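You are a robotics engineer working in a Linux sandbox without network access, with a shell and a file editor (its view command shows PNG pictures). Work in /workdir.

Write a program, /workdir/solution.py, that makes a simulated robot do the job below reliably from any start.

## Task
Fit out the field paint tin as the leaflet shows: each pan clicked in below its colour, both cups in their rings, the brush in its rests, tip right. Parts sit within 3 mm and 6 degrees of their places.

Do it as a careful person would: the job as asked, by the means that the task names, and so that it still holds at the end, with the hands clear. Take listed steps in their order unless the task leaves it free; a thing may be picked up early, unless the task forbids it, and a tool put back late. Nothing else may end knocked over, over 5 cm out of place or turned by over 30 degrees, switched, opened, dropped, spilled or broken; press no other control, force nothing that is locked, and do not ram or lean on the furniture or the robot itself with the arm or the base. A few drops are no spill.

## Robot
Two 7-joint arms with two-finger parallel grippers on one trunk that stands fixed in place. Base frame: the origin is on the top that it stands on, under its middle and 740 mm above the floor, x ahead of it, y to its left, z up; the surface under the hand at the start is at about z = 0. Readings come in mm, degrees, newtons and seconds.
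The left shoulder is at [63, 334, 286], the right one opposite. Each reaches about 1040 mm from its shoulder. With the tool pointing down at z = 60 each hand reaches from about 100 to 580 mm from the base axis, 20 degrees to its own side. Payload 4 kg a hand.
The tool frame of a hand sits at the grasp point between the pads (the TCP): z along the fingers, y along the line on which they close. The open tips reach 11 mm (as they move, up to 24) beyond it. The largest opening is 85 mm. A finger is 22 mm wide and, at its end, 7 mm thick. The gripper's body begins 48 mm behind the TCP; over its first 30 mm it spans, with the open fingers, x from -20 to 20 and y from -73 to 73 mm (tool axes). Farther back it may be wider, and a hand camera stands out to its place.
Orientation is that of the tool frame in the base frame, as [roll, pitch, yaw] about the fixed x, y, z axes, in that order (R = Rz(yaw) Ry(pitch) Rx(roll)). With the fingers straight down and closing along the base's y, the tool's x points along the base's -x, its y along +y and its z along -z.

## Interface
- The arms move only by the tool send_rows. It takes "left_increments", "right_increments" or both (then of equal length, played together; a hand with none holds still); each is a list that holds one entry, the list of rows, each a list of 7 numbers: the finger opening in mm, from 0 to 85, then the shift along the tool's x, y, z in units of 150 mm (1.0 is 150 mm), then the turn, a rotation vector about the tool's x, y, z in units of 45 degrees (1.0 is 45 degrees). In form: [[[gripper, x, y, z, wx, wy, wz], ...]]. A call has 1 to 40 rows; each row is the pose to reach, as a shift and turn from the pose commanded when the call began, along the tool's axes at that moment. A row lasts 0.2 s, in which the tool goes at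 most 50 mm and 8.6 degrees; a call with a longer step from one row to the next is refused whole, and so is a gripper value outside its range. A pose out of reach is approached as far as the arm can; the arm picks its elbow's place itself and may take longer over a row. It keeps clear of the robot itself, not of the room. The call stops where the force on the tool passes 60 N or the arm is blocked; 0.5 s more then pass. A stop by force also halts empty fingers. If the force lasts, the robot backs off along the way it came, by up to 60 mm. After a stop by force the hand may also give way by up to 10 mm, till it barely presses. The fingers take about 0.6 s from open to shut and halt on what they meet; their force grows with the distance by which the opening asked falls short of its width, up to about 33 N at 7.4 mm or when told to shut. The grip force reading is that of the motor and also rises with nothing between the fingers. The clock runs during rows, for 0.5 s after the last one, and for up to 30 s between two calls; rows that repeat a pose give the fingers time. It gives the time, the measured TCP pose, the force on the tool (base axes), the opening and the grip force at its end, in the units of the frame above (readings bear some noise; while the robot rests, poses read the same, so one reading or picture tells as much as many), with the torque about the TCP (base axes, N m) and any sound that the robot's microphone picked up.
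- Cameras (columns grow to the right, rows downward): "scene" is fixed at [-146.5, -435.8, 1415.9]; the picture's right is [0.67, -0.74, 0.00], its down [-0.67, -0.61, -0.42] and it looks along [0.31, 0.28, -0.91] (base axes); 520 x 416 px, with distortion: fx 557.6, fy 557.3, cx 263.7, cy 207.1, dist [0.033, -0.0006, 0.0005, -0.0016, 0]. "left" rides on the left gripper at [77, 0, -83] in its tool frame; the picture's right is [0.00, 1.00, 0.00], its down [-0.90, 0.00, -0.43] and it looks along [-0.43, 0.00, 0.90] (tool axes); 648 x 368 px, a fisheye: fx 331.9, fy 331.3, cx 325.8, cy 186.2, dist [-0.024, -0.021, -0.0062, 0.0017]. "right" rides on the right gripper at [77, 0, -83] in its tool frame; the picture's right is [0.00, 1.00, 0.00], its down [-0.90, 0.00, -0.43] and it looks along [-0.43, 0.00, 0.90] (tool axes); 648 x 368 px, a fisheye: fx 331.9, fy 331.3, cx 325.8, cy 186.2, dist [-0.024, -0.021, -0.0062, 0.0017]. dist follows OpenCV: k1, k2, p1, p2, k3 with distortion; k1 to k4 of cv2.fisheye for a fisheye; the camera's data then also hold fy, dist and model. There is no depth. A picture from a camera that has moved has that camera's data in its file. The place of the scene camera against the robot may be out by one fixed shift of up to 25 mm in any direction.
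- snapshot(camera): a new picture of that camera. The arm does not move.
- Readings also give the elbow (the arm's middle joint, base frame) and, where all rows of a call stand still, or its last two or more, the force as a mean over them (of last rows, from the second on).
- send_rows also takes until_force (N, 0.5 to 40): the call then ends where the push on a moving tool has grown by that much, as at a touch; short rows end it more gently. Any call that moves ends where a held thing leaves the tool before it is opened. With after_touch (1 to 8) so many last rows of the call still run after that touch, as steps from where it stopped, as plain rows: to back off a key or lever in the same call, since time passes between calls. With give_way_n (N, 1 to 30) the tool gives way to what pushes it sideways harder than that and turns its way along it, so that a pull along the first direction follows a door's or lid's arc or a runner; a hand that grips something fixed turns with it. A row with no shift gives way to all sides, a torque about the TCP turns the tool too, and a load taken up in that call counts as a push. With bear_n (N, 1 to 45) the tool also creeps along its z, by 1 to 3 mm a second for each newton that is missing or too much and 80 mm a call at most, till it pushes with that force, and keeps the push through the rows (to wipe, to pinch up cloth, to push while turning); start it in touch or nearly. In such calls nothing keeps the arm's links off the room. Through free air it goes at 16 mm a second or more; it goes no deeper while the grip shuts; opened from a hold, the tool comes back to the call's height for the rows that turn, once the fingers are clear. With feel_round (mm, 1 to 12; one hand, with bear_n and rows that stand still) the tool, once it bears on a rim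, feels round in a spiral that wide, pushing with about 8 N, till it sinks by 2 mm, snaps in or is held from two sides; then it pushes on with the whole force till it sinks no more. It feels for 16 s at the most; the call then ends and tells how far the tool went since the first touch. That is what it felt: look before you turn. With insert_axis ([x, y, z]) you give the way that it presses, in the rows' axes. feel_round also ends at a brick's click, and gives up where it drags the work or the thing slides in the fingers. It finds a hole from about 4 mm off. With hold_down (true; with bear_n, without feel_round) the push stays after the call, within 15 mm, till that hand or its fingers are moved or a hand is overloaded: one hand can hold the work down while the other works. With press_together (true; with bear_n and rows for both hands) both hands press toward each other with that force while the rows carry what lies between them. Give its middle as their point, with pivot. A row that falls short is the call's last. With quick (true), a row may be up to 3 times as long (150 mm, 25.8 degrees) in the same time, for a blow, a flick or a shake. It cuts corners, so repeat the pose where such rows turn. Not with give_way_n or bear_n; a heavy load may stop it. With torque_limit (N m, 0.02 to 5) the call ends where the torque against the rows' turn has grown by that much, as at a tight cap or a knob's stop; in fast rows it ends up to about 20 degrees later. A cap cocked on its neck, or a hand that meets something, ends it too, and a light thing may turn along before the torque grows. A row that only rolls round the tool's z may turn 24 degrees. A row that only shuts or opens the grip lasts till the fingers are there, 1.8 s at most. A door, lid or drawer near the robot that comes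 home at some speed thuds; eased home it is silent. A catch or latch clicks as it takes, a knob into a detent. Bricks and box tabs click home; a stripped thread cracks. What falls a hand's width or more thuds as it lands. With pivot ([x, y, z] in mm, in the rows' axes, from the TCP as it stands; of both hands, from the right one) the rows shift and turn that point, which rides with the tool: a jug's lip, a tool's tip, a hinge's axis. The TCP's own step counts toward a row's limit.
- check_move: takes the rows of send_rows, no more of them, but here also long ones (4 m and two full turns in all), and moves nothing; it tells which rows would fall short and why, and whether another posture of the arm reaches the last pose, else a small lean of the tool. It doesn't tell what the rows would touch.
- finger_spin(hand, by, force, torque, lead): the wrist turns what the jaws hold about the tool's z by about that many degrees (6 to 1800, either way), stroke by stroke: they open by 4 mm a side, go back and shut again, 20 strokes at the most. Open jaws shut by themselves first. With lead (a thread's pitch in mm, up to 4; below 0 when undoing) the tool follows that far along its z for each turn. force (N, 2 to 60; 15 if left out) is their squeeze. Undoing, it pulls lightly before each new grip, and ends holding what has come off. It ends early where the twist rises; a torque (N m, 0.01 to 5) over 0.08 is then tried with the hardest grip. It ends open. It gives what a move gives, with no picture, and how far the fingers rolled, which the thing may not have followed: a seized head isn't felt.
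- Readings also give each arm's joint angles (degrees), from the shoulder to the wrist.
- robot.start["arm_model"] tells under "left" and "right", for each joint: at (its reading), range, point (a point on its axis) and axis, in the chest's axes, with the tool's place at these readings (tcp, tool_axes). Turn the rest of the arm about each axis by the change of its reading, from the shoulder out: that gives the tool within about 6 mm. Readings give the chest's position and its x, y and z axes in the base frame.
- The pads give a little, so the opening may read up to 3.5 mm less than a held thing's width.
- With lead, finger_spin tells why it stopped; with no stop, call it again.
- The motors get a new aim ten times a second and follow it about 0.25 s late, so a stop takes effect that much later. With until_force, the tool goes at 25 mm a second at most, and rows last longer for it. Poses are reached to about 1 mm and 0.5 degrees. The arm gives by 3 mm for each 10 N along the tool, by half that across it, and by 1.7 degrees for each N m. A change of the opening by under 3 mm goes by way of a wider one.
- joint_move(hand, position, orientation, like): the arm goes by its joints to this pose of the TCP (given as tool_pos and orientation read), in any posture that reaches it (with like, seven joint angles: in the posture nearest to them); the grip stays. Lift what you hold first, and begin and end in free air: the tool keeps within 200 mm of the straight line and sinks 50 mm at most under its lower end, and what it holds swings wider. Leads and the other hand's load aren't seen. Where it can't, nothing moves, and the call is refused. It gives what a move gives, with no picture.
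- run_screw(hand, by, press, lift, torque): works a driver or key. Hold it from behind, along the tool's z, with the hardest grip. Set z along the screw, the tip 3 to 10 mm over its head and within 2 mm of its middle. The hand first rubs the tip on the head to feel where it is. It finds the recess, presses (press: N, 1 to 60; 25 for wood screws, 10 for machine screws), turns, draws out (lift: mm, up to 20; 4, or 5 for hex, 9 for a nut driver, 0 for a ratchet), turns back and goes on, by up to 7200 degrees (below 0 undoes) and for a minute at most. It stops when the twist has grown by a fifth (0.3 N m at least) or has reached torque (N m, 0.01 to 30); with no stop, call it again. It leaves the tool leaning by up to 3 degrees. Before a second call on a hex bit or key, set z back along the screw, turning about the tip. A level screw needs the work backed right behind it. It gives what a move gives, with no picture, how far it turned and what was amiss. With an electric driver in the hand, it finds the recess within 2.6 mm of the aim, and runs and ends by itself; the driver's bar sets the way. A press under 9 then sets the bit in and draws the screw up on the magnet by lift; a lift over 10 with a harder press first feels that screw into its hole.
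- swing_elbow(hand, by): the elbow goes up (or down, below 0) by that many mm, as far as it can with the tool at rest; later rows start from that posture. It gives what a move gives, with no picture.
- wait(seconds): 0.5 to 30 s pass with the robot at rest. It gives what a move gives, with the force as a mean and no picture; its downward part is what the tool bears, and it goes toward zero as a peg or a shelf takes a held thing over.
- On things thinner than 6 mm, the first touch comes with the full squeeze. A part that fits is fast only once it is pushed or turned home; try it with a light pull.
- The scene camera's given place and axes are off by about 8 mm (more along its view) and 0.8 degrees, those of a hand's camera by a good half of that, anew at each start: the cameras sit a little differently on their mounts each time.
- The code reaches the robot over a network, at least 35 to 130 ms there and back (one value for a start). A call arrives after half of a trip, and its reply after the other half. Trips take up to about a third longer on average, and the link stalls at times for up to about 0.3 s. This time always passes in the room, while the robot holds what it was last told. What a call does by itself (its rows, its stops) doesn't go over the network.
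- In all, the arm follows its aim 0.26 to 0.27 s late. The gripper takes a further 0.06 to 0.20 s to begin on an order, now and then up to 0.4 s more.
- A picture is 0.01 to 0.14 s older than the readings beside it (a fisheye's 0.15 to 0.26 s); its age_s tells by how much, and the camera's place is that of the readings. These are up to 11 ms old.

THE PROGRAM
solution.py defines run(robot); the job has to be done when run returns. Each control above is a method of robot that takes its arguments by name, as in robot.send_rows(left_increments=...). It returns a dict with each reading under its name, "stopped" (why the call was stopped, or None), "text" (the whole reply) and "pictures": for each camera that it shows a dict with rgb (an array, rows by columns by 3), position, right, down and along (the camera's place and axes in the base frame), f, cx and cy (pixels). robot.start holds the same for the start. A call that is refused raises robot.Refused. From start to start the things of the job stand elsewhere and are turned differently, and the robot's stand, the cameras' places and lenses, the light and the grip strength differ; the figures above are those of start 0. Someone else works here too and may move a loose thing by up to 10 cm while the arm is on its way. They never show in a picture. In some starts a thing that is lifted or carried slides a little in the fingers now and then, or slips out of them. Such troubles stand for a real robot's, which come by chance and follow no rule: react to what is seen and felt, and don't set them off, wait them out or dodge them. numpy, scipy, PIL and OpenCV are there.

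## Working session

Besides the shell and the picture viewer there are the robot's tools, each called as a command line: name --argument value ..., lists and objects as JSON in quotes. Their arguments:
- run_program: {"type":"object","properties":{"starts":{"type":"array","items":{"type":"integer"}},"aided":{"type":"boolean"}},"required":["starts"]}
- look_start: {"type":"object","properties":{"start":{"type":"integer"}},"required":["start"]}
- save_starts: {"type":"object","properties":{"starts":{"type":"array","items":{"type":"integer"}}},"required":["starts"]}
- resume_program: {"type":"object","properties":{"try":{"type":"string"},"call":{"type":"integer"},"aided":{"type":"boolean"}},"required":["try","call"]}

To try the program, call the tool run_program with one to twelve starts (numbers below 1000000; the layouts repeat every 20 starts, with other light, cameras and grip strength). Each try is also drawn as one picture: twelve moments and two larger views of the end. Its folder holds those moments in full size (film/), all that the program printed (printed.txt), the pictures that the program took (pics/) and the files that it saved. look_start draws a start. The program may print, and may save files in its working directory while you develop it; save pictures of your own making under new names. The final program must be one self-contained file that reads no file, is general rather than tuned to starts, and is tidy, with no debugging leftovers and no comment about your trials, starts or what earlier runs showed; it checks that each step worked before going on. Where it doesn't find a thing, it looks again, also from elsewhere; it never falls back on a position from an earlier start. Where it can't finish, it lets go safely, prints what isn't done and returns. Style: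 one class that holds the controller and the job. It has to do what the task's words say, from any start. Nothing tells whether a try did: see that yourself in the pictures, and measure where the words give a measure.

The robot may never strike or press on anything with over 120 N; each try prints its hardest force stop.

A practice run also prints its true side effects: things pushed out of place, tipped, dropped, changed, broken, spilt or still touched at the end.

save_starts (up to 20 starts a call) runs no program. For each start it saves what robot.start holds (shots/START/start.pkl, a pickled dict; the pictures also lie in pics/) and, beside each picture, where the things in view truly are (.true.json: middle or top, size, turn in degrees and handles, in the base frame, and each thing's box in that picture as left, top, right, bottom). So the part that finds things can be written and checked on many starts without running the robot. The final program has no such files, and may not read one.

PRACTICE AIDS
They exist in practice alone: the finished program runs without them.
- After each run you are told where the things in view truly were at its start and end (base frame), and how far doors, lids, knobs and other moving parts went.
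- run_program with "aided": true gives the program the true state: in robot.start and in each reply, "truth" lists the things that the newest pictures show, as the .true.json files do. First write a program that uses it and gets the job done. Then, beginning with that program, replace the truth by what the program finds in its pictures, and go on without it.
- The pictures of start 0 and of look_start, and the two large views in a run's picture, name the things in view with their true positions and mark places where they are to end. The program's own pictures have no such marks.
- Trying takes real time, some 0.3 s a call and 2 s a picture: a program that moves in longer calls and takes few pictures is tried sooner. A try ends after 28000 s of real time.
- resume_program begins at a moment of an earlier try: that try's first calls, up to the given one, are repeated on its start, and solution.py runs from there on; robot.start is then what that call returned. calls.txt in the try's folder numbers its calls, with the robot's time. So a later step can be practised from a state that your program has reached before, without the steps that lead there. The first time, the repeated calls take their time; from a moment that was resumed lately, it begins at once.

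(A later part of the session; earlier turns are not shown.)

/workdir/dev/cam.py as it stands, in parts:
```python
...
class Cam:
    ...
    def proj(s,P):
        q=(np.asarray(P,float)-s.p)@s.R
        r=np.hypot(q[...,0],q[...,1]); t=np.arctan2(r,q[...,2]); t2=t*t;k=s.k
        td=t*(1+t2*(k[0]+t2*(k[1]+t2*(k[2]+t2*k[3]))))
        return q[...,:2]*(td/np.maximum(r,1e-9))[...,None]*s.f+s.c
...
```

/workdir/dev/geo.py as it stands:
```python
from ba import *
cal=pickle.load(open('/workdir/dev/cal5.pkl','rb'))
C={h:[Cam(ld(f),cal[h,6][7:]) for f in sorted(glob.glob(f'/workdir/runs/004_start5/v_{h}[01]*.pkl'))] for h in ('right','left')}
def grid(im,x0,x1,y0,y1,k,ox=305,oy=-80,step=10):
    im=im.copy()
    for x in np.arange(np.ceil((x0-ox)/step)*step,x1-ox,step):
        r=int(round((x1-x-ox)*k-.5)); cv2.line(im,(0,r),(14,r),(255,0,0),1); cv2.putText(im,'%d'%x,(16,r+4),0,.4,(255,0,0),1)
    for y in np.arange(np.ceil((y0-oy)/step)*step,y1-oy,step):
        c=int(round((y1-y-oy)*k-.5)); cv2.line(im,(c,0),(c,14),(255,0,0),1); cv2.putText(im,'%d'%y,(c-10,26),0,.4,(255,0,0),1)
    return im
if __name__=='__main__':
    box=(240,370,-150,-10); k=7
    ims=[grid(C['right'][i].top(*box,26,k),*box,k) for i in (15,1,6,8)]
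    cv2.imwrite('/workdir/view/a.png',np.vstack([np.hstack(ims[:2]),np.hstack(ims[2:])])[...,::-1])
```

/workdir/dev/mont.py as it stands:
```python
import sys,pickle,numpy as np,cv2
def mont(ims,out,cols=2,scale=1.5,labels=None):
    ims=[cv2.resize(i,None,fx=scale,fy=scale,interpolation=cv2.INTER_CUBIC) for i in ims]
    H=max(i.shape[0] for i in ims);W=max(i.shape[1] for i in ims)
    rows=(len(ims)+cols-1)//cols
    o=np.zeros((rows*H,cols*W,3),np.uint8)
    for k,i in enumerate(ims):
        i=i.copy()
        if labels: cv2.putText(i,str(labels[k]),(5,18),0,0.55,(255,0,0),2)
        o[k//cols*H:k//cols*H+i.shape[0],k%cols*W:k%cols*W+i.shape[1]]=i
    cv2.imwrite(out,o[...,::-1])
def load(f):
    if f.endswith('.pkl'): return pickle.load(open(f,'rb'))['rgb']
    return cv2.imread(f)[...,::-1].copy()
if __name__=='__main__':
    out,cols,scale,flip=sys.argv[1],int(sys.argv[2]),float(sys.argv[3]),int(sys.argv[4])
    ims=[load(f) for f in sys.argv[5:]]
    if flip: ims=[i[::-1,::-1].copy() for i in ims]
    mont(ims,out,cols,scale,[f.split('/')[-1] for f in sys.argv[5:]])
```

```bash
cd /workdir; cut -c1-420 runs/005_start5/printed.txt | sed 's/stop None None//' | head -52
```

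```text
ik [  0.  -1.   0. 119.   0.  62.  60.] 0.08034975311004589 0.024027497983531453
jm 4.4 [330.1, -329.8, 250.2] [-180.0, -0.1, 59.8] [6.3, -1.3, 6.5, 119.2, 0.0, 62.1, 60.0] chest axes: [[1.0, 0.0, 0.0], [0.0, 1.0, 0.0], [0.0, 0.0, 1.0]] None
ik [ 11.   3. -15. 114.   1.  62.  33.] 0.04729101836204037 0.011340578185139066
jm 9.799999999999999 [329.9, 199.7, 250.1] [-180.0, -0.1, -60.0] [15.5, 3.3, -10.5, 114.5, 0.6, 62.2, 33.8] chest axes: [[1.0, 0.0, 0.0], [0.0, 1.0, 0.0], [0.0, 0.0, 1.0]] None
raw [85, 0, 0, 0, 0, 0, 0] 15.0 [330.0, -329.9, 250.2] [-180.0, -0.1, 59.9] [6.3, -1.3, 6.5, 119.1, 0.1, 62.1, 60.1]
raw [85, 0, 0, 0, 0, 0, 0] 15.8 [330.0, -329.9, 250.2] [-180.0, -0.1, 59.9] [6.3, -1.3, 6.5, 119.1, 0.1, 62.1, 60.1]
raw [85, 0, 0, 0, 0, 0, 0] 16.6 [330.0, -329.9, 250.2] [-180.0, -0.1, 59.9] [6.3, -1.3, 6.5, 119.1, 0.1, 62.1, 60.1]
raw [85, 0, 0, 0, 0, 0, 0] 17.3 [330.0, -329.9, 250.2] [-180.0, -0.1, 59.9] [6.3, -1.3, 6.5, 119.1, 0.1, 62.1, 60.1]
raw [85, 0, 0, 0.002, 0, 0, 0] 18.1 [330.0, -329.9, 250.2] [-180.0, -0.1, 59.9] [6.3, -1.3, 6.5, 119.1, 0.1, 62.1, 60.1]
raw [85, 0, 0, 0.002, 0, 0, 0] 18.9 [329.8, -329.8, 249.0] [-180.0, -0.1, 59.9] [6.2, -1.2, 6.5, 119.3, 0.1, 61.9, 60.1]
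raw [85, 0, 0, 0.002, 0, 0, 0] 19.7 [329.8, -329.8, 249.1] [-180.0, -0.1, 59.9] [6.2, -1.2, 6.5, 119.3, 0.1, 61.9, 60.1]
raw [85, 0, 0, 0.002, 0, 0, 0] 20.5 [329.8, -329.8, 249.1] [-180.0, -0.1, 59.9] [6.2, -1.2, 6.5, 119.3, 0.1, 61.9, 60.1]
raw [85, 0, 0, 0.002, 0, 0, 0] 21.3 [329.9, -329.5, 247.8] [-180.0, -0.1, 59.9] [6.2, -1.1, 6.5, 119.4, 0.1, 61.7, 60.1]
raw [85, 0, 0, 0.002, 0, 0, 0] 22.1 [329.9, -329.5, 248.0] [-180.0, -0.1, 59.9] [6.2, -1.1, 6.5, 119.4, 0.1, 61.7, 60.1]
raw [85, 0, 0, 0.13333333333333333, 0, 0, 0] 22.9 [329.3, -329.6, 228.2] [-179.9, 0.0, 59.9] [6.1, 0.4, 6.5, 122.1, -0.1, 57.5, 60.3]
raw [85, 0, 0, -0.13333333333333333, 0, 0, 0] 23.6 [330.2, -329.7, 248.2] [179.9, -0.1, 59.9] [6.2, -1.2, 6.4, 119.4, 0.0, 61.6, 60.1]
raw [85, 0, 0, 0.13333333333333333, 0, 0, 0] 24.4 [330.0, -330.3, 228.0] [-180.0, 0.0, 59.9] [6.0, 0.5, 6.5, 122.0, -0.1, 57.5, 60.5]
raw [85, 0, 0, -0.13333333333333333, 0, 0, 0] 25.2 [329.9, -330.2, 248.4] [179.9, -0.1, 59.9] [6.0, -1.2, 6.4, 119.4, 0.0, 61.7, 60.2]
raw [85, 0, 0, 0.13333333333333333, 0, 0, 0] 26.0 [329.4, -330.1, 228.5] [-179.9, 0.0, 59.9] [5.9, 0.4, 6.4, 122.0, -0.1, 57.6, 60.4]
raw [85, 0, 0, -0.13333333333333333, 0, 0, 0] 26.8 [329.7, -330.2, 248.1] [-180.0, -0.1, 59.9] [6.0, -1.2, 6.3, 119.5, 0.0, 61.6, 60.2]
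raw [85, 0, 0, 0.13333333333333333, 0, 0, 0] 27.6 [329.9, -330.0, 228.6] [-179.9, 0.0, 59.9] [5.9, 0.5, 6.3, 121.9, -0.2, 57.6, 60.4]
raw [85, 0, 0, -0.13333333333333333, 0, 0, 0] 28.4 [329.3, -330.3, 249.1] [179.9, -0.1, 59.9] [5.9, -1.4, 6.2, 119.4, 0.1, 61.8, 60.2]
{'stopped': None, 'text': 'every row is in reach', 'every row is in reach': '', 'pictures': {}}
{'stopped': None, 'text': 'every row is in reach', 'every row is in reach': '', 'pictures': {}}
{'stopped': None, 'text': 'right hand would fall short: row 2 (row 2: joint 7 at its end (1 is at the shoulder); short by 0.0 mm and 34.0 degrees; another posture of the arm reaches the last pose)', 'right hand would fall short': 'row 2 (row 2: joint 7 at its end (1 is at the shoulder); short by 0.0 mm and 34.0 degrees; another posture of the arm reaches the last pose)', 'pictures': {}}
move left [330 100 300] -> [330.4 100.3 299.3] [-179.8, -0.1, -90.1] F [-0.2, -0.1, -0.1] op 85.3 0.1  J [19.6, 8.6, -23.8, 99.5, 3.8, 72.4, 45.8]
move left [330   0 300] -> [329.4   0.5 300.8] [-179.9, 0.1, -89.9] F [-0.1, 0.9, 0.2] op 85.3 0.2  J [31.7, 18.9, -26.4, 86.9, 8.7, 76.3, 31.0]
move left [330 120 250] -> [330.1 118.6 249.8] [179.9, 0.2, -60.0] F [0.0, 0.1, 0.0] op 85.3 0.1  J [21.8, 9.7, -18.7, 107.7, 3.5, 63.4, 18.2]
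move left [150 120 130] -> [149.9 120.5 130.1] [179.8, 0.0, 39.7] F [0.2, -1.0, 0.5] op 85.3 0.1  J [50.5, 8.4, -17.7, 138.8, 4.8, 33.1, -111.8]
move left [170   0 200] -> [170.5   0.3 198.8] [-179.8, 0.0, 0.4] F [0.2, -0.4, 0.0] op 85.3 0.1  J [50.6, 15.1, -25.3, 112.6, 7.9, 54.1, -80.3]
move left [130 170 130] -> [129.7 169.1 131.5] [-179.8, 0.1, 79.9] F [0.5, 0.7, -0.3] op 85.3 0.0  J [-7.2, 14.1, -82.4, 145.1, 24.2, 35.4, -175.0]
move left [300 150 150] -> [301.  150.4 149.2] [-180.0, -0.1, -29.8] F [0.0, 0.1, 0.7] op 85.3 0.1  J [-18.6, 49.1, -91.3, 124.5, 54.1, 69.1, -69.8]
move left [320. 230.  85.] -> [317.2 204.8 108.4] [-178.8, 0.4, -69.3] F [0.2, 0.2, 0.0] op 50.3 0.1 stop stopped in row 7 (left hand): the arm was blocked (upper arm on something outside); the commanded pose is now the measured one None J [-25.3, 60.7, -94.3, 130.8, 65.4, 75.3, -34.0]
move left [320. 230.  85.] -> [319.  208.1 105.3] [-177.6, 0.4, -74.5] F [-0.7, -0.7, -0.3] op 50.3 0.0 stop stopped in row 3 (left hand): the arm was blocked (upper arm on something outside); the commanded pose is now the measured one None J [-25.2, 61.1, -94.3, 131.9, 67.1, 75.6, -30.3]
move left [320. 230.  49.] -> [321.2 211.8  96.2] [-177.2, 0.7, -77.9] F [0.0, 0.1, -0.7] op 50.3 0.1 stop stopped in row 3 (left hand): the arm was blocked (upper arm on something outside); the commanded pose is now the measured one None J [-25.0, 62.0, -93.0, 132.8, 69.2, 75.4, -27.9]
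raw [0, 0, 0, 0, 0, 0, 0] 54.6 [321.1, 211.3, 95.2] [-177.2, 0.7, -77.9] [-24.9, 62.1, -92.9, 132.8, 69.3, 75.4, -27.9]
0.0 31.6 [-0.1, -0.2, 0.2]
move left [320. 230.  95.] -> [318.6 211.3  97.4] [-177.5, 0.8, -80.2] F [0.0, 0.8, -1.3] op 0.0 32.0 stop stopped in row 2 (left hand): the arm was blocked (upper arm on something outside); the commanded pose is now the measured one None J [-24.9, 62.1, -93.5, 132.9, 68.7, 75.6, -25.7]
move left [321.  24.  90.] -> [319.6  24.4  88.7] [180.0, 0.0, -90.1] F [-0.5, -0.1, -0.5] op 0.0 32.2  J [5.1, 66.5, -85.3, 111.1, 69.3, 77.7, -23.0]
move left [321.  24.  62.] -> [321.7  24.5  63.6] [-179.9, 0.0, -90.0] F [-0.2, -0.4, -0.2] op 0.0 32.1  J [5.6, 68.4, -82.4, 112.2, 72.3, 75.3, -24.0]
raw [0, 0, 0, 0.008, 0, 0, 0] 59.5 [321.6, 24.3, 62.2] [-179.9, 0.0, -90.0] [5.7, 68.5, -82.2, 112.2, 72.5, 75.2, -24.1]
[0.4, 0.7, -0.3] [0.04, 0.04, 0.01] ['chest axes: [[1.0, 0.0, 0.0], [0.0, 1.0, 0.0], [0.0, 0.0, 1.0]]', 'hardest press of base, trunk or arm so far: 77 N', 'stops so far: 4'] ['stopped', 'text', 'time_s', 'chest position', 'chest axes', 'hardest press of base, trunk or arm so far', 'stops so far', 'truth', 'pictures']
raw [0, 0, 0, 0.008, 0, 0, 0] 60.5 [321.6, 24.1, 60.9] [-179.9, 0.0, -90.0] [5.7, 68.6, -82.1, 112.3, 72.6, 75.1, -24.2]
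[-0.2, -0.2, 0.1] [-0.01, -0.01, 0.02] ['chest axes: [[1.0, 0.0, 0.0], [0.0, 1.0, 0.0], [0.0, 0.0, 1.0]]', 'hardest press of base, trunk or arm so far: 77 N', 'stops so far: 4'] ['stopped', 'text', 'time_s', 'chest position', 'chest axes', 'hardest press of base, trunk or arm so far', 'stops so far', 'truth', 'pictures']
raw [0, 0, 0, 0.008, 0, 0, 0] 61.5 [321.9, 24.0, 59.7] [-179.9, 0.0, -90.0] [5.7, 68.7, -81.9, 112.3, 72.8, 75.0, -24.2]
[0.2, 0.1, -0.2] [0.0, 0.0, 0.0] ['chest axes: [[1.0, 0.0, 0.0], [0.0, 1.0, 0.0], [0.0, 0.0, 1.0]]', 'hardest press of base, trunk or arm so far: 77 N', 'stops so far: 4'] ['stopped', 'text', 'time_s', 'chest position', 'chest axes', 'hardest press of base, trunk or arm so far', 'stops so far', 'truth', 'pictures']
raw [0, 0, 0, 0.008, 0, 0, 0] 62.5 [321.9, 24.3, 58.5] [-179.9, 0.0, -90.0] [5.8, 68.8, -81.8, 112.3, 72.9, 74.9, -24.3]
[-0.2, 0.4, 0.8] [-0.01, 0.02, 0.01] ['chest axes: [[1.0, 0.0, 0.0], [0.0, 1.0, 0.0], [0.0, 0.0, 1.0]]', 'hardest press of base, trunk or arm so far: 77 N', 'stops so far: 4'] ['stopped', 'text', 'time_s', 'chest position', 'chest axes', 'hardest press of base, trunk or arm so far', 'stops so far', 'truth', 'pictures']
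raw [0, 0, 0, 0.008, 0, 0, 0] 63.5 [322.0, 23.9, 57.5] [-179.9, 0.0, -90.0] [5.8, 68.9, -81.7, 112.3, 73.1, 74.8, -24.3]
[0.0, -0.7, 0.3] [-0.04, 0.04, -0.02] ['chest axes: [[1.0, 0.0, 0.0], [0.0, 1.0, 0.0], [0.0, 0.0, 1.0]]', 'hardest press of base, trunk or arm so far: 77 N', 'stops so far: 4'] ['stopped', 'text', 'time_s', 'chest position', 'chest axes', 'hardest press of base, trunk or arm so far', 'stops so far', 'truth', 'pictures']
raw [0, 0, 0, 0.008, 0, 0, 0] 64.5 [321.9, 23.9, 56.2] [-179.9, 0.0, -90.0] [5.8, 69.0, -81.5, 112.4, 73.2, 74.7, -24.3]
[0.5, -0.1, 0.8] [-0.01, 0.02, -0.01] ['chest axes: [[1.0, 0.0, 0.0], [0.0, 1.0, 0.0], [0.0, 0.0, 1.0]]', 'hardest press of base, trunk or arm so far: 77 N', 'stops so far: 4'] ['stopped', 'text', 'time_s', 'chest position', 'chest axes', 'hardest press of base, trunk or arm so far', 'stops so far', 'truth', 'pictures']
```

View /workdir/runs/005_start5/film.png

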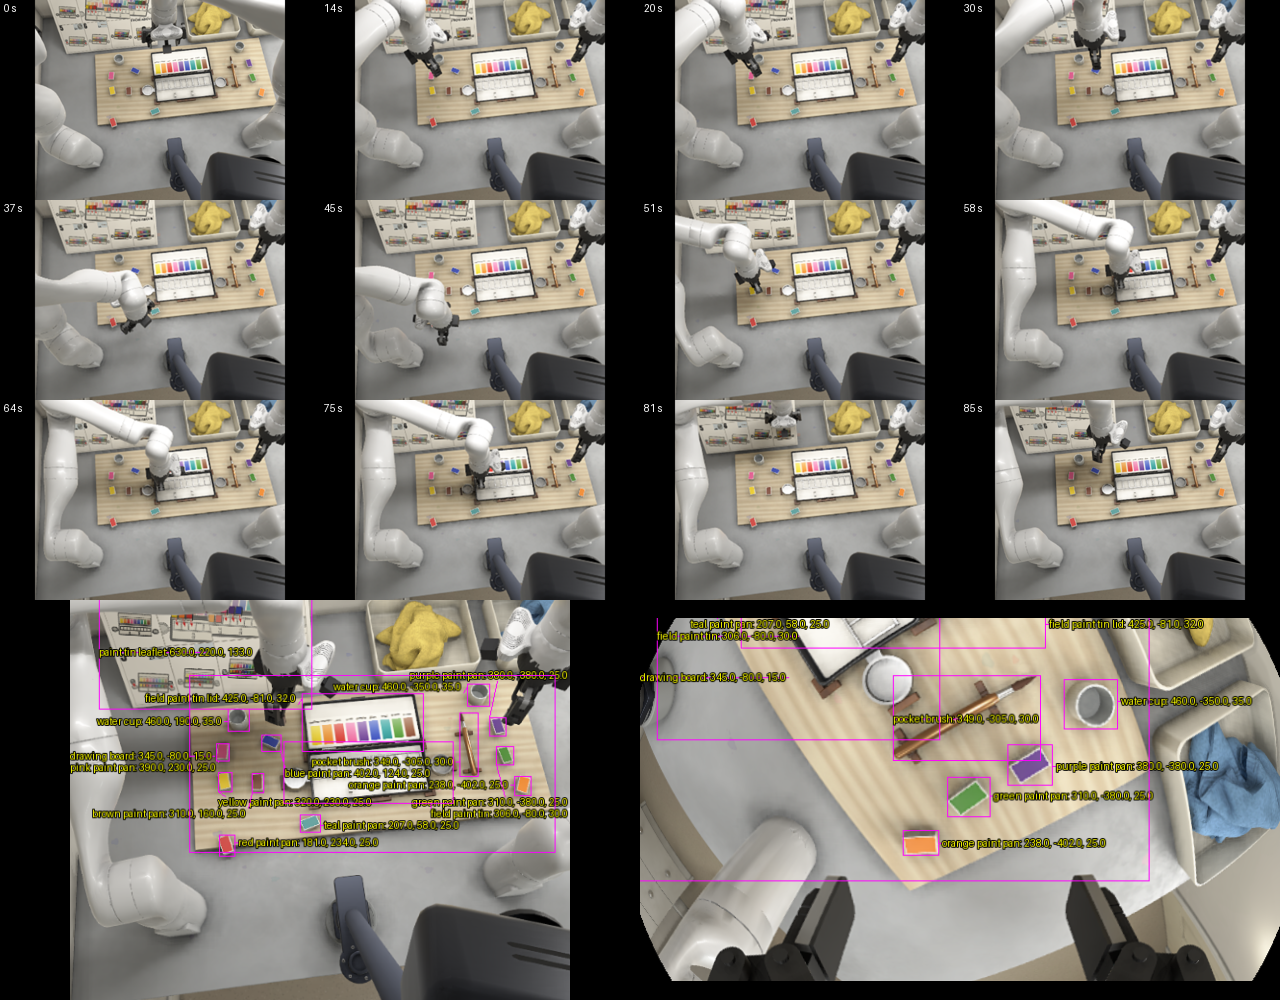

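```bash
cd /workdir/dev; R=../runs/005_start5; python3 mont.py ../view/b.png 2 1.3 1 $R/v_mount{0,1,2}.pkl $R/v_leaf1.pkl
```

```text
(no output)
```

View /workdir/view/b.png

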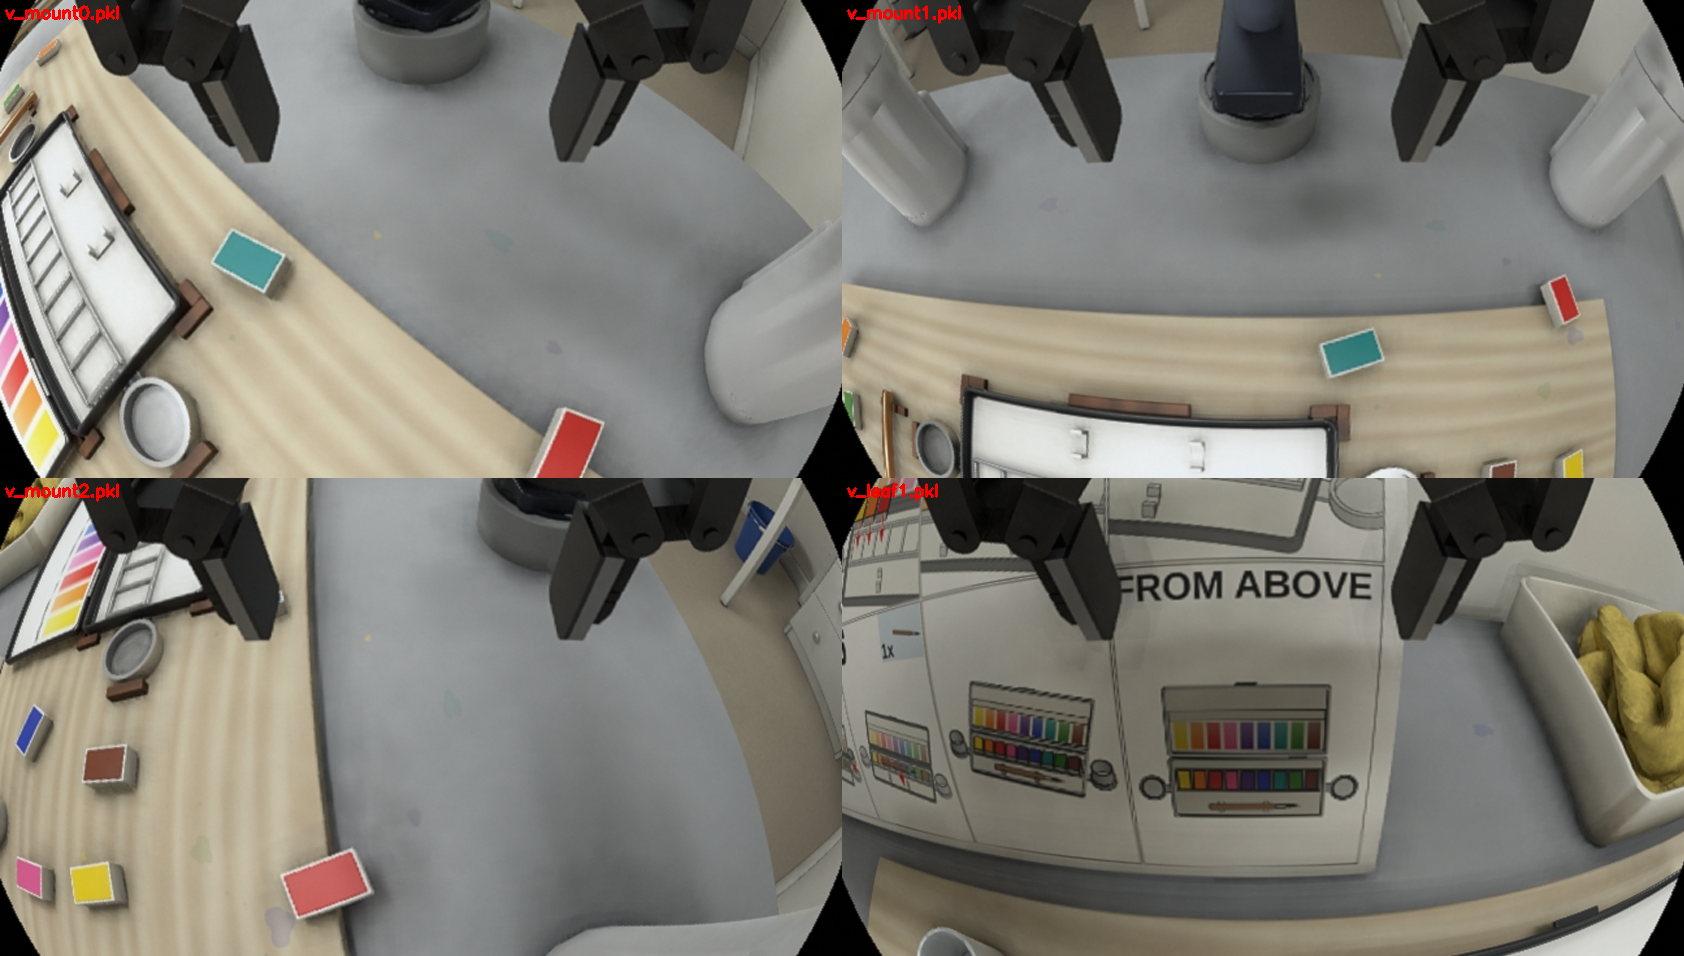

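```bash
cd /workdir/dev; cat > geo3.py <<'EOF'
from geo import *
c=Cam(ld('/workdir/runs/005_start5/v_leaf1.pkl'),cal['left',6][7:])
# click points in flipped 1.3x montage (offset 842,478)
def uv(x,y): return np.array([647-((x-842+.5)/1.3-.5),367-((y-478+.5)/1.3-.5)])
pts=[(1162,686),(1331,686),(1322,815),(1176,815)]
tin=[(176,126),(176,-126),(-58,-126),(-58,126)]
r=c.ray(np.array([uv(*p) for p in pts]))@c.R; n=r[:,:2]/r[:,2:]
H=cv2.getPerspectiveTransform(np.float32(tin),np.float32(n))
k=4.5; xs=90-(np.arange(int(170*k))+.5)/k; ys=200-(np.arange(int(400*k))+.5)/k
X,Y=np.meshgrid(xs,ys,indexing='ij'); q=np.stack([X,Y,np.ones_like(X)],-1)@H.T; q=q/q[...,2:]
u=c.proj(q@c.R.T*100+c.p).astype(np.float32)
im=cv2.remap(c.rgb,u[...,0],u[...,1],cv2.INTER_LANCZOS4); im=np.clip(im*1.6,0,255).astype(np.uint8)
cv2.imwrite('/workdir/view/a.png',grid(im,-80,90,-200,200,k,0,0)[...,::-1])
import json
for s in (1,5,12,13,6,14):
    P=pickle.load(open(f'/workdir/shots/{s}/start.pkl','rb'))['pictures']['scene']
    print(s,P['position'],P['f'],P['dist'])
ims=[]
for s in (12,5):
    P=pickle.load(open(f'/workdir/shots/{s}/start.pkl','rb'))['pictures']['scene']
    ims.append(cv2.resize(P['rgb'],None,fx=2,fy=2,interpolation=cv2.INTER_CUBIC))
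cv2.imwrite('/workdir/view/b.png',np.hstack(ims)[...,::-1])
EOF
python3 geo3.py
```

```text
1 [ -50.5  -69.  1130.9] 455.8 [ 0.033 -0.001  0.001 -0.002  0.   ]
5 [ -87.7   53.  1056. ] 531.6 [ 0.033 -0.001  0.001 -0.002  0.   ]
12 [ -84.4 -971.1  422.4] 532.8 [ 0.033 -0.001  0.001 -0.002  0.   ]
13 [ -16.4 -955.   509.5] 458.0 [ 0.033 -0.001  0.001 -0.002  0.   ]
6 [ -111.1 -1033.6   395.7] 548.2 [ 0.033 -0.001  0.001 -0.002  0.   ]
14 [ -33.7   67.8 1116.5] 557.6 [ 0.033 -0.001  0.001 -0.002  0.   ]
```

View /workdir/view/a.png

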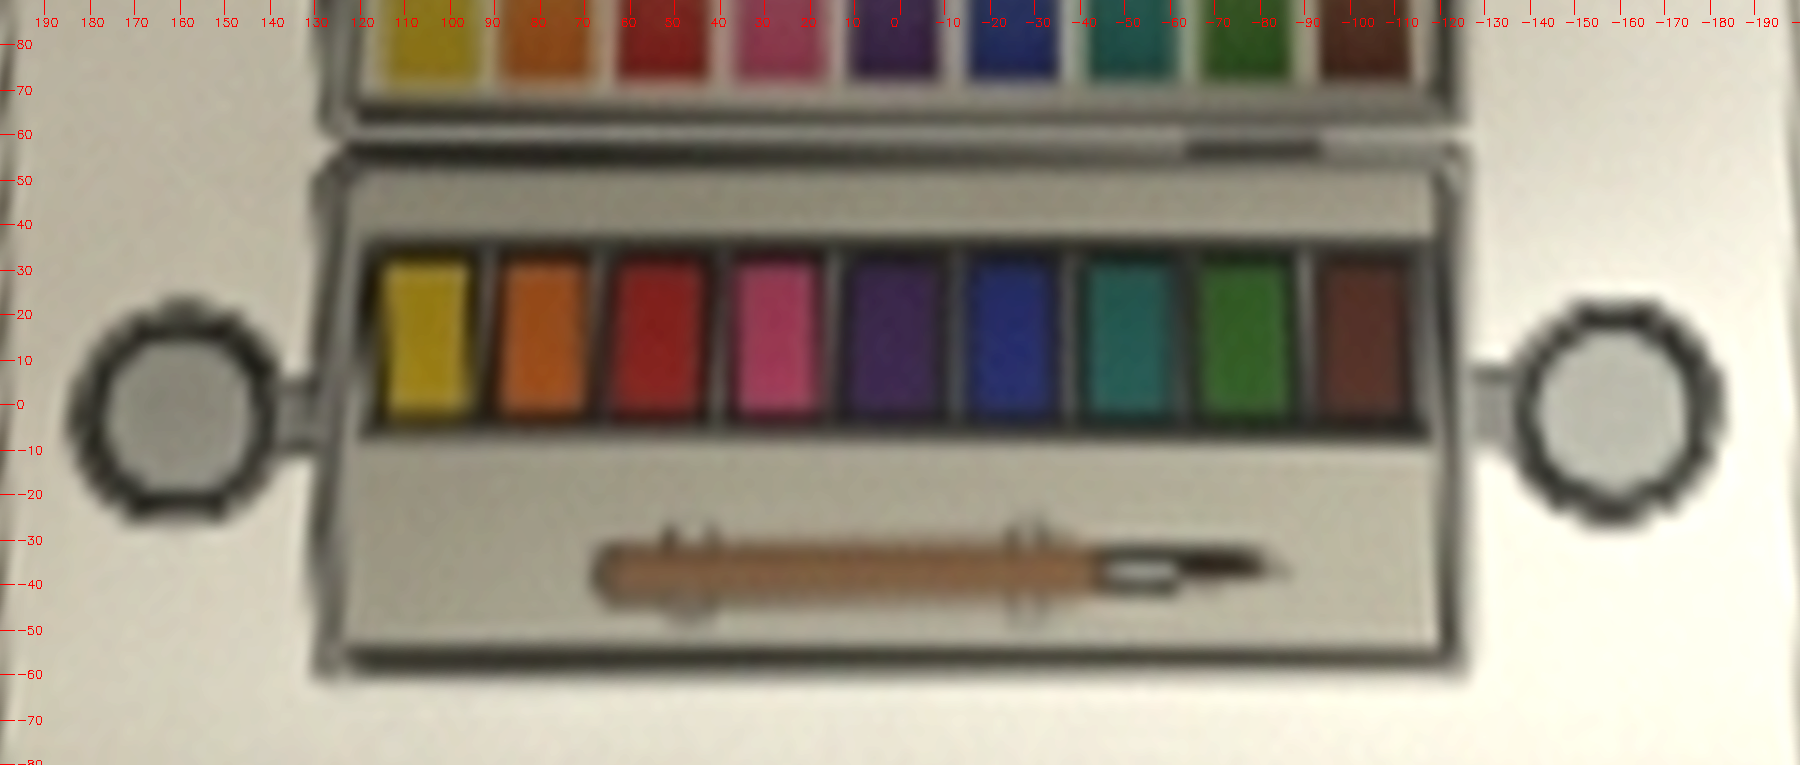

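View /workdir/view/b.png

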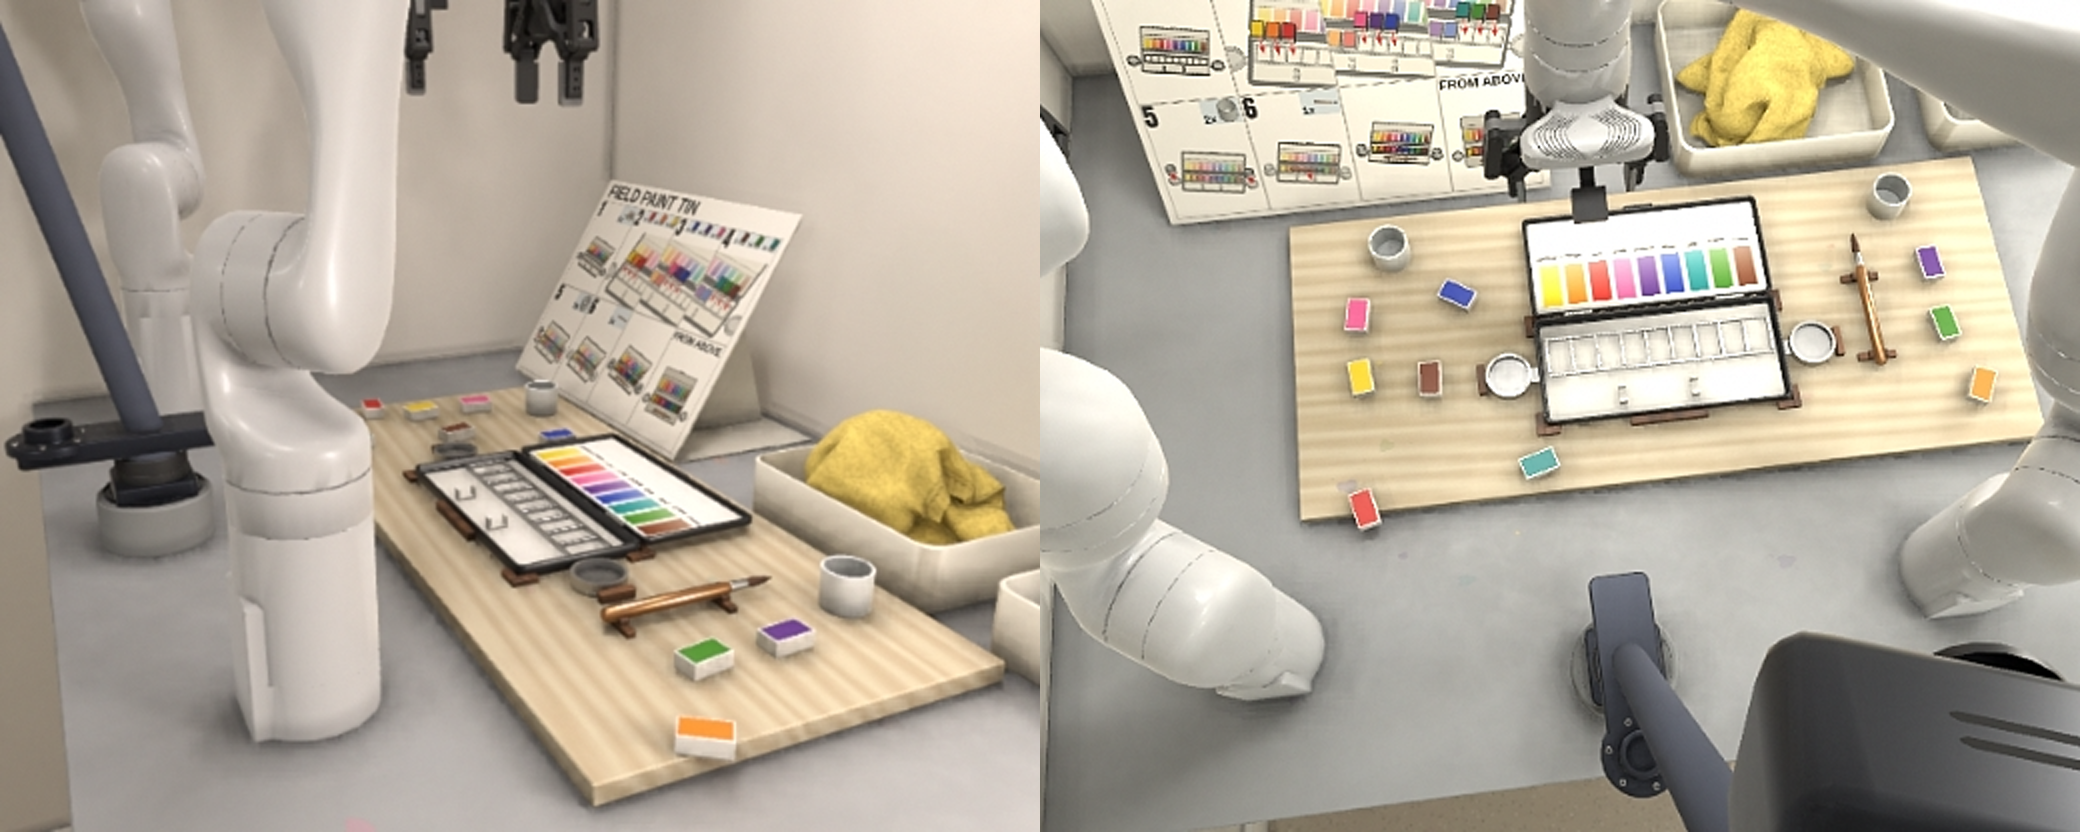

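```bash
cd /workdir/dev; cat > geo4.py <<'EOF'
from geo import *
def sc(s): return pickle.load(open(f'/workdir/shots/{s}/start.pkl','rb'))['pictures']['scene']
def ray(P,uv):
    K=np.array([[P['f'],0,P['cx']],[0,P['fy'],P['cy']],[0,0,1]])
    n=cv2.undistortPoints(np.array([[uv]],float),K,np.array(P['dist']))[0,0]
    return n[0]*P['right']+n[1]*P['down']+P['along']
def hit(P,uv,ax,v):
    r=ray(P,uv); return P['position']+r*(v-P['position'][ax])/r[ax]
P=sc(5)
for n,uv,z in (('wall corner',(1072,78),0),('wall',(1047,700),0),('board NL',(1302,519),18),('board FL',(1290,227),18),('leaf L',(1172,222),0),('table near',(1400,805),0),('tray',(1680,172),0)):
    print(n,hit(P,((uv[0]-1040)/2,uv[1]/2),2,z))
P=sc(12)
for n,uv,z in (('board NR',(594,788),18),('board FR',(1003,660),18),('wall',(400,362),0),('wall2',(40,402),0),('backwall',(900,412),0),('leafR',(677,460),0)):
    print(n,hit(P,(uv[0]/2,uv[1]/2),2,z))
for n,uv in (('disc bottom L',(98,535)),('disc top R',(213,492)),('plate top',(200,412)),('plate bot',(200,443)),('plate back',(8,445)),('pole',(140,425)),('pole2',(10,80))):
    print(n,hit(P,(uv[0]/2,uv[1]/2),1,0))
c=Cam(ld('/workdir/runs/005_start5/v_mount1.pkl'),cal['left',6][7:])
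def uv(x,y,ox=842,oy=0): return np.array([647-((x-ox+.5)/1.3-.5),367-((y-oy+.5)/1.3-.5)])
print('disc foot',c.hit(uv(1258,162),0), 'base',c.hit(uv(925,226),0),c.hit(uv(1595,227),0))
for z in (100,110,120): print(z,c.hit(uv(1216,96),z),c.hit(uv(1301,96),z))
P=sc(5)
for z in (100,110,120): print(z,hit(P,((1590-1040)/2,574/2),2,z),hit(P,((1648-1040)/2,574/2),2,z))
EOF
python3 geo4.py; python3 - <<'EOF'
import json
for s in range(20):
    a=json.load(open(f'/workdir/shots/{s}/pics/000_left.true.json'))['things']+json.load(open(f'/workdir/shots/{s}/pics/000_right.true.json'))['things']+json.load(open(f'/workdir/shots/{s}/pics/000_scene.true.json'))['things']
    if s==0: print({t['name'] for t in a})
EOF
```

```text
wall corner [779.204 536.264   0.   ]
wall [ 62.875 533.586   0.   ]
board NL [205.909 284.836  18.   ]
board FL [539.848 286.256  18.   ]
leaf L [572.147 420.659   0.   ]
table near [-72.862 207.256   0.   ]
tray [ 570.244 -156.121    0.   ]
board NR [ 181.373 -504.307   18.   ]
board FR [ 517.6   -502.915   18.   ]
wall [417.322 537.777   0.   ]
wall2 [-82.987 545.567   0.   ]
backwall [923.611  18.073  -0.   ]
leafR [561.881 -10.577  -0.   ]
disc bottom L [-52.354   0.     21.881]
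disc top R [50.419 -0.    45.669]
plate top [ 45.783   0.    125.242]
plate bot [43.103  0.    95.578]
plate back [-112.516    0.     117.409]
pole [ -6.471   0.    120.182]
pole2 [-70.281   0.    413.912]
disc foot [48.178 -0.192  0.   ] base [ 107.184 -326.023    0.   ] [102.277 333.927   0.   ]
100 [ 69.777 -25.415 100.   ] [ 69.227  25.508 100.   ]
110 [ 79.488 -24.016 110.   ] [ 78.967  24.191 110.   ]
120 [ 89.199 -22.616 120.   ] [ 88.708  22.874 120.   ]
100 [100.196   9.846 100.   ] [ 93.959 -42.345 100.   ]
110 [ 98.231  10.297 110.   ] [ 92.059 -41.347 110.   ]
120 [ 96.265  10.748 120.   ] [ 90.159 -40.35  120.   ]
{'purple paint pan', 'brown paint pan', 'orange paint pan', 'water cup', 'blue paint pan', 'yellow painting shirt', 'yellow paint pan', 'green paint pan', 'field paint tin lid', 'red paint pan', 'teal paint pan', 'pink paint pan', 'pocket brush', 'drawing board', 'field paint tin'}
```

```bash
cd /workdir/dev; cat > geo5.py <<'EOF'
from geo import *
import json
def sc(s): return pickle.load(open(f'/workdir/shots/{s}/start.pkl','rb'))['pictures']['scene']
def top(P,x0,x1,y0,y1,z,k):
    xs=x1-(np.arange(int((x1-x0)*k))+.5)/k; ys=y1-(np.arange(int((y1-y0)*k))+.5)/k
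    X,Y=np.meshgrid(xs,ys,indexing='ij'); Q=np.stack([X,Y,np.full_like(X,z)],-1)-P['position']
    q=Q@np.array([P['right'],P['down'],P['along']]).T; n=q[...,:2]/q[...,2:]; r2=(n**2).sum(-1,keepdims=True)
    uv=(n*(1+P['dist'][0]*r2)*P['f']+[P['cx'],P['cy']]).astype(np.float32)
    return cv2.remap(P['rgb'],uv[...,0],uv[...,1],cv2.INTER_CUBIC)
ims=[]
for s in (1,9,18,8,17,0):
    im=grid(top(sc(s),-150,900,-100,700,0,.62),-150,900,-100,700,.62,0,0,100); cv2.putText(im,str(s),(200,60),0,1,(255,0,0),2); ims.append(im)
cv2.imwrite('/workdir/view/a.png',np.vstack([np.hstack(ims[:3]),np.hstack(ims[3:])])[...,::-1])
EOF
python3 geo5.py
```

```text
(no output)
```

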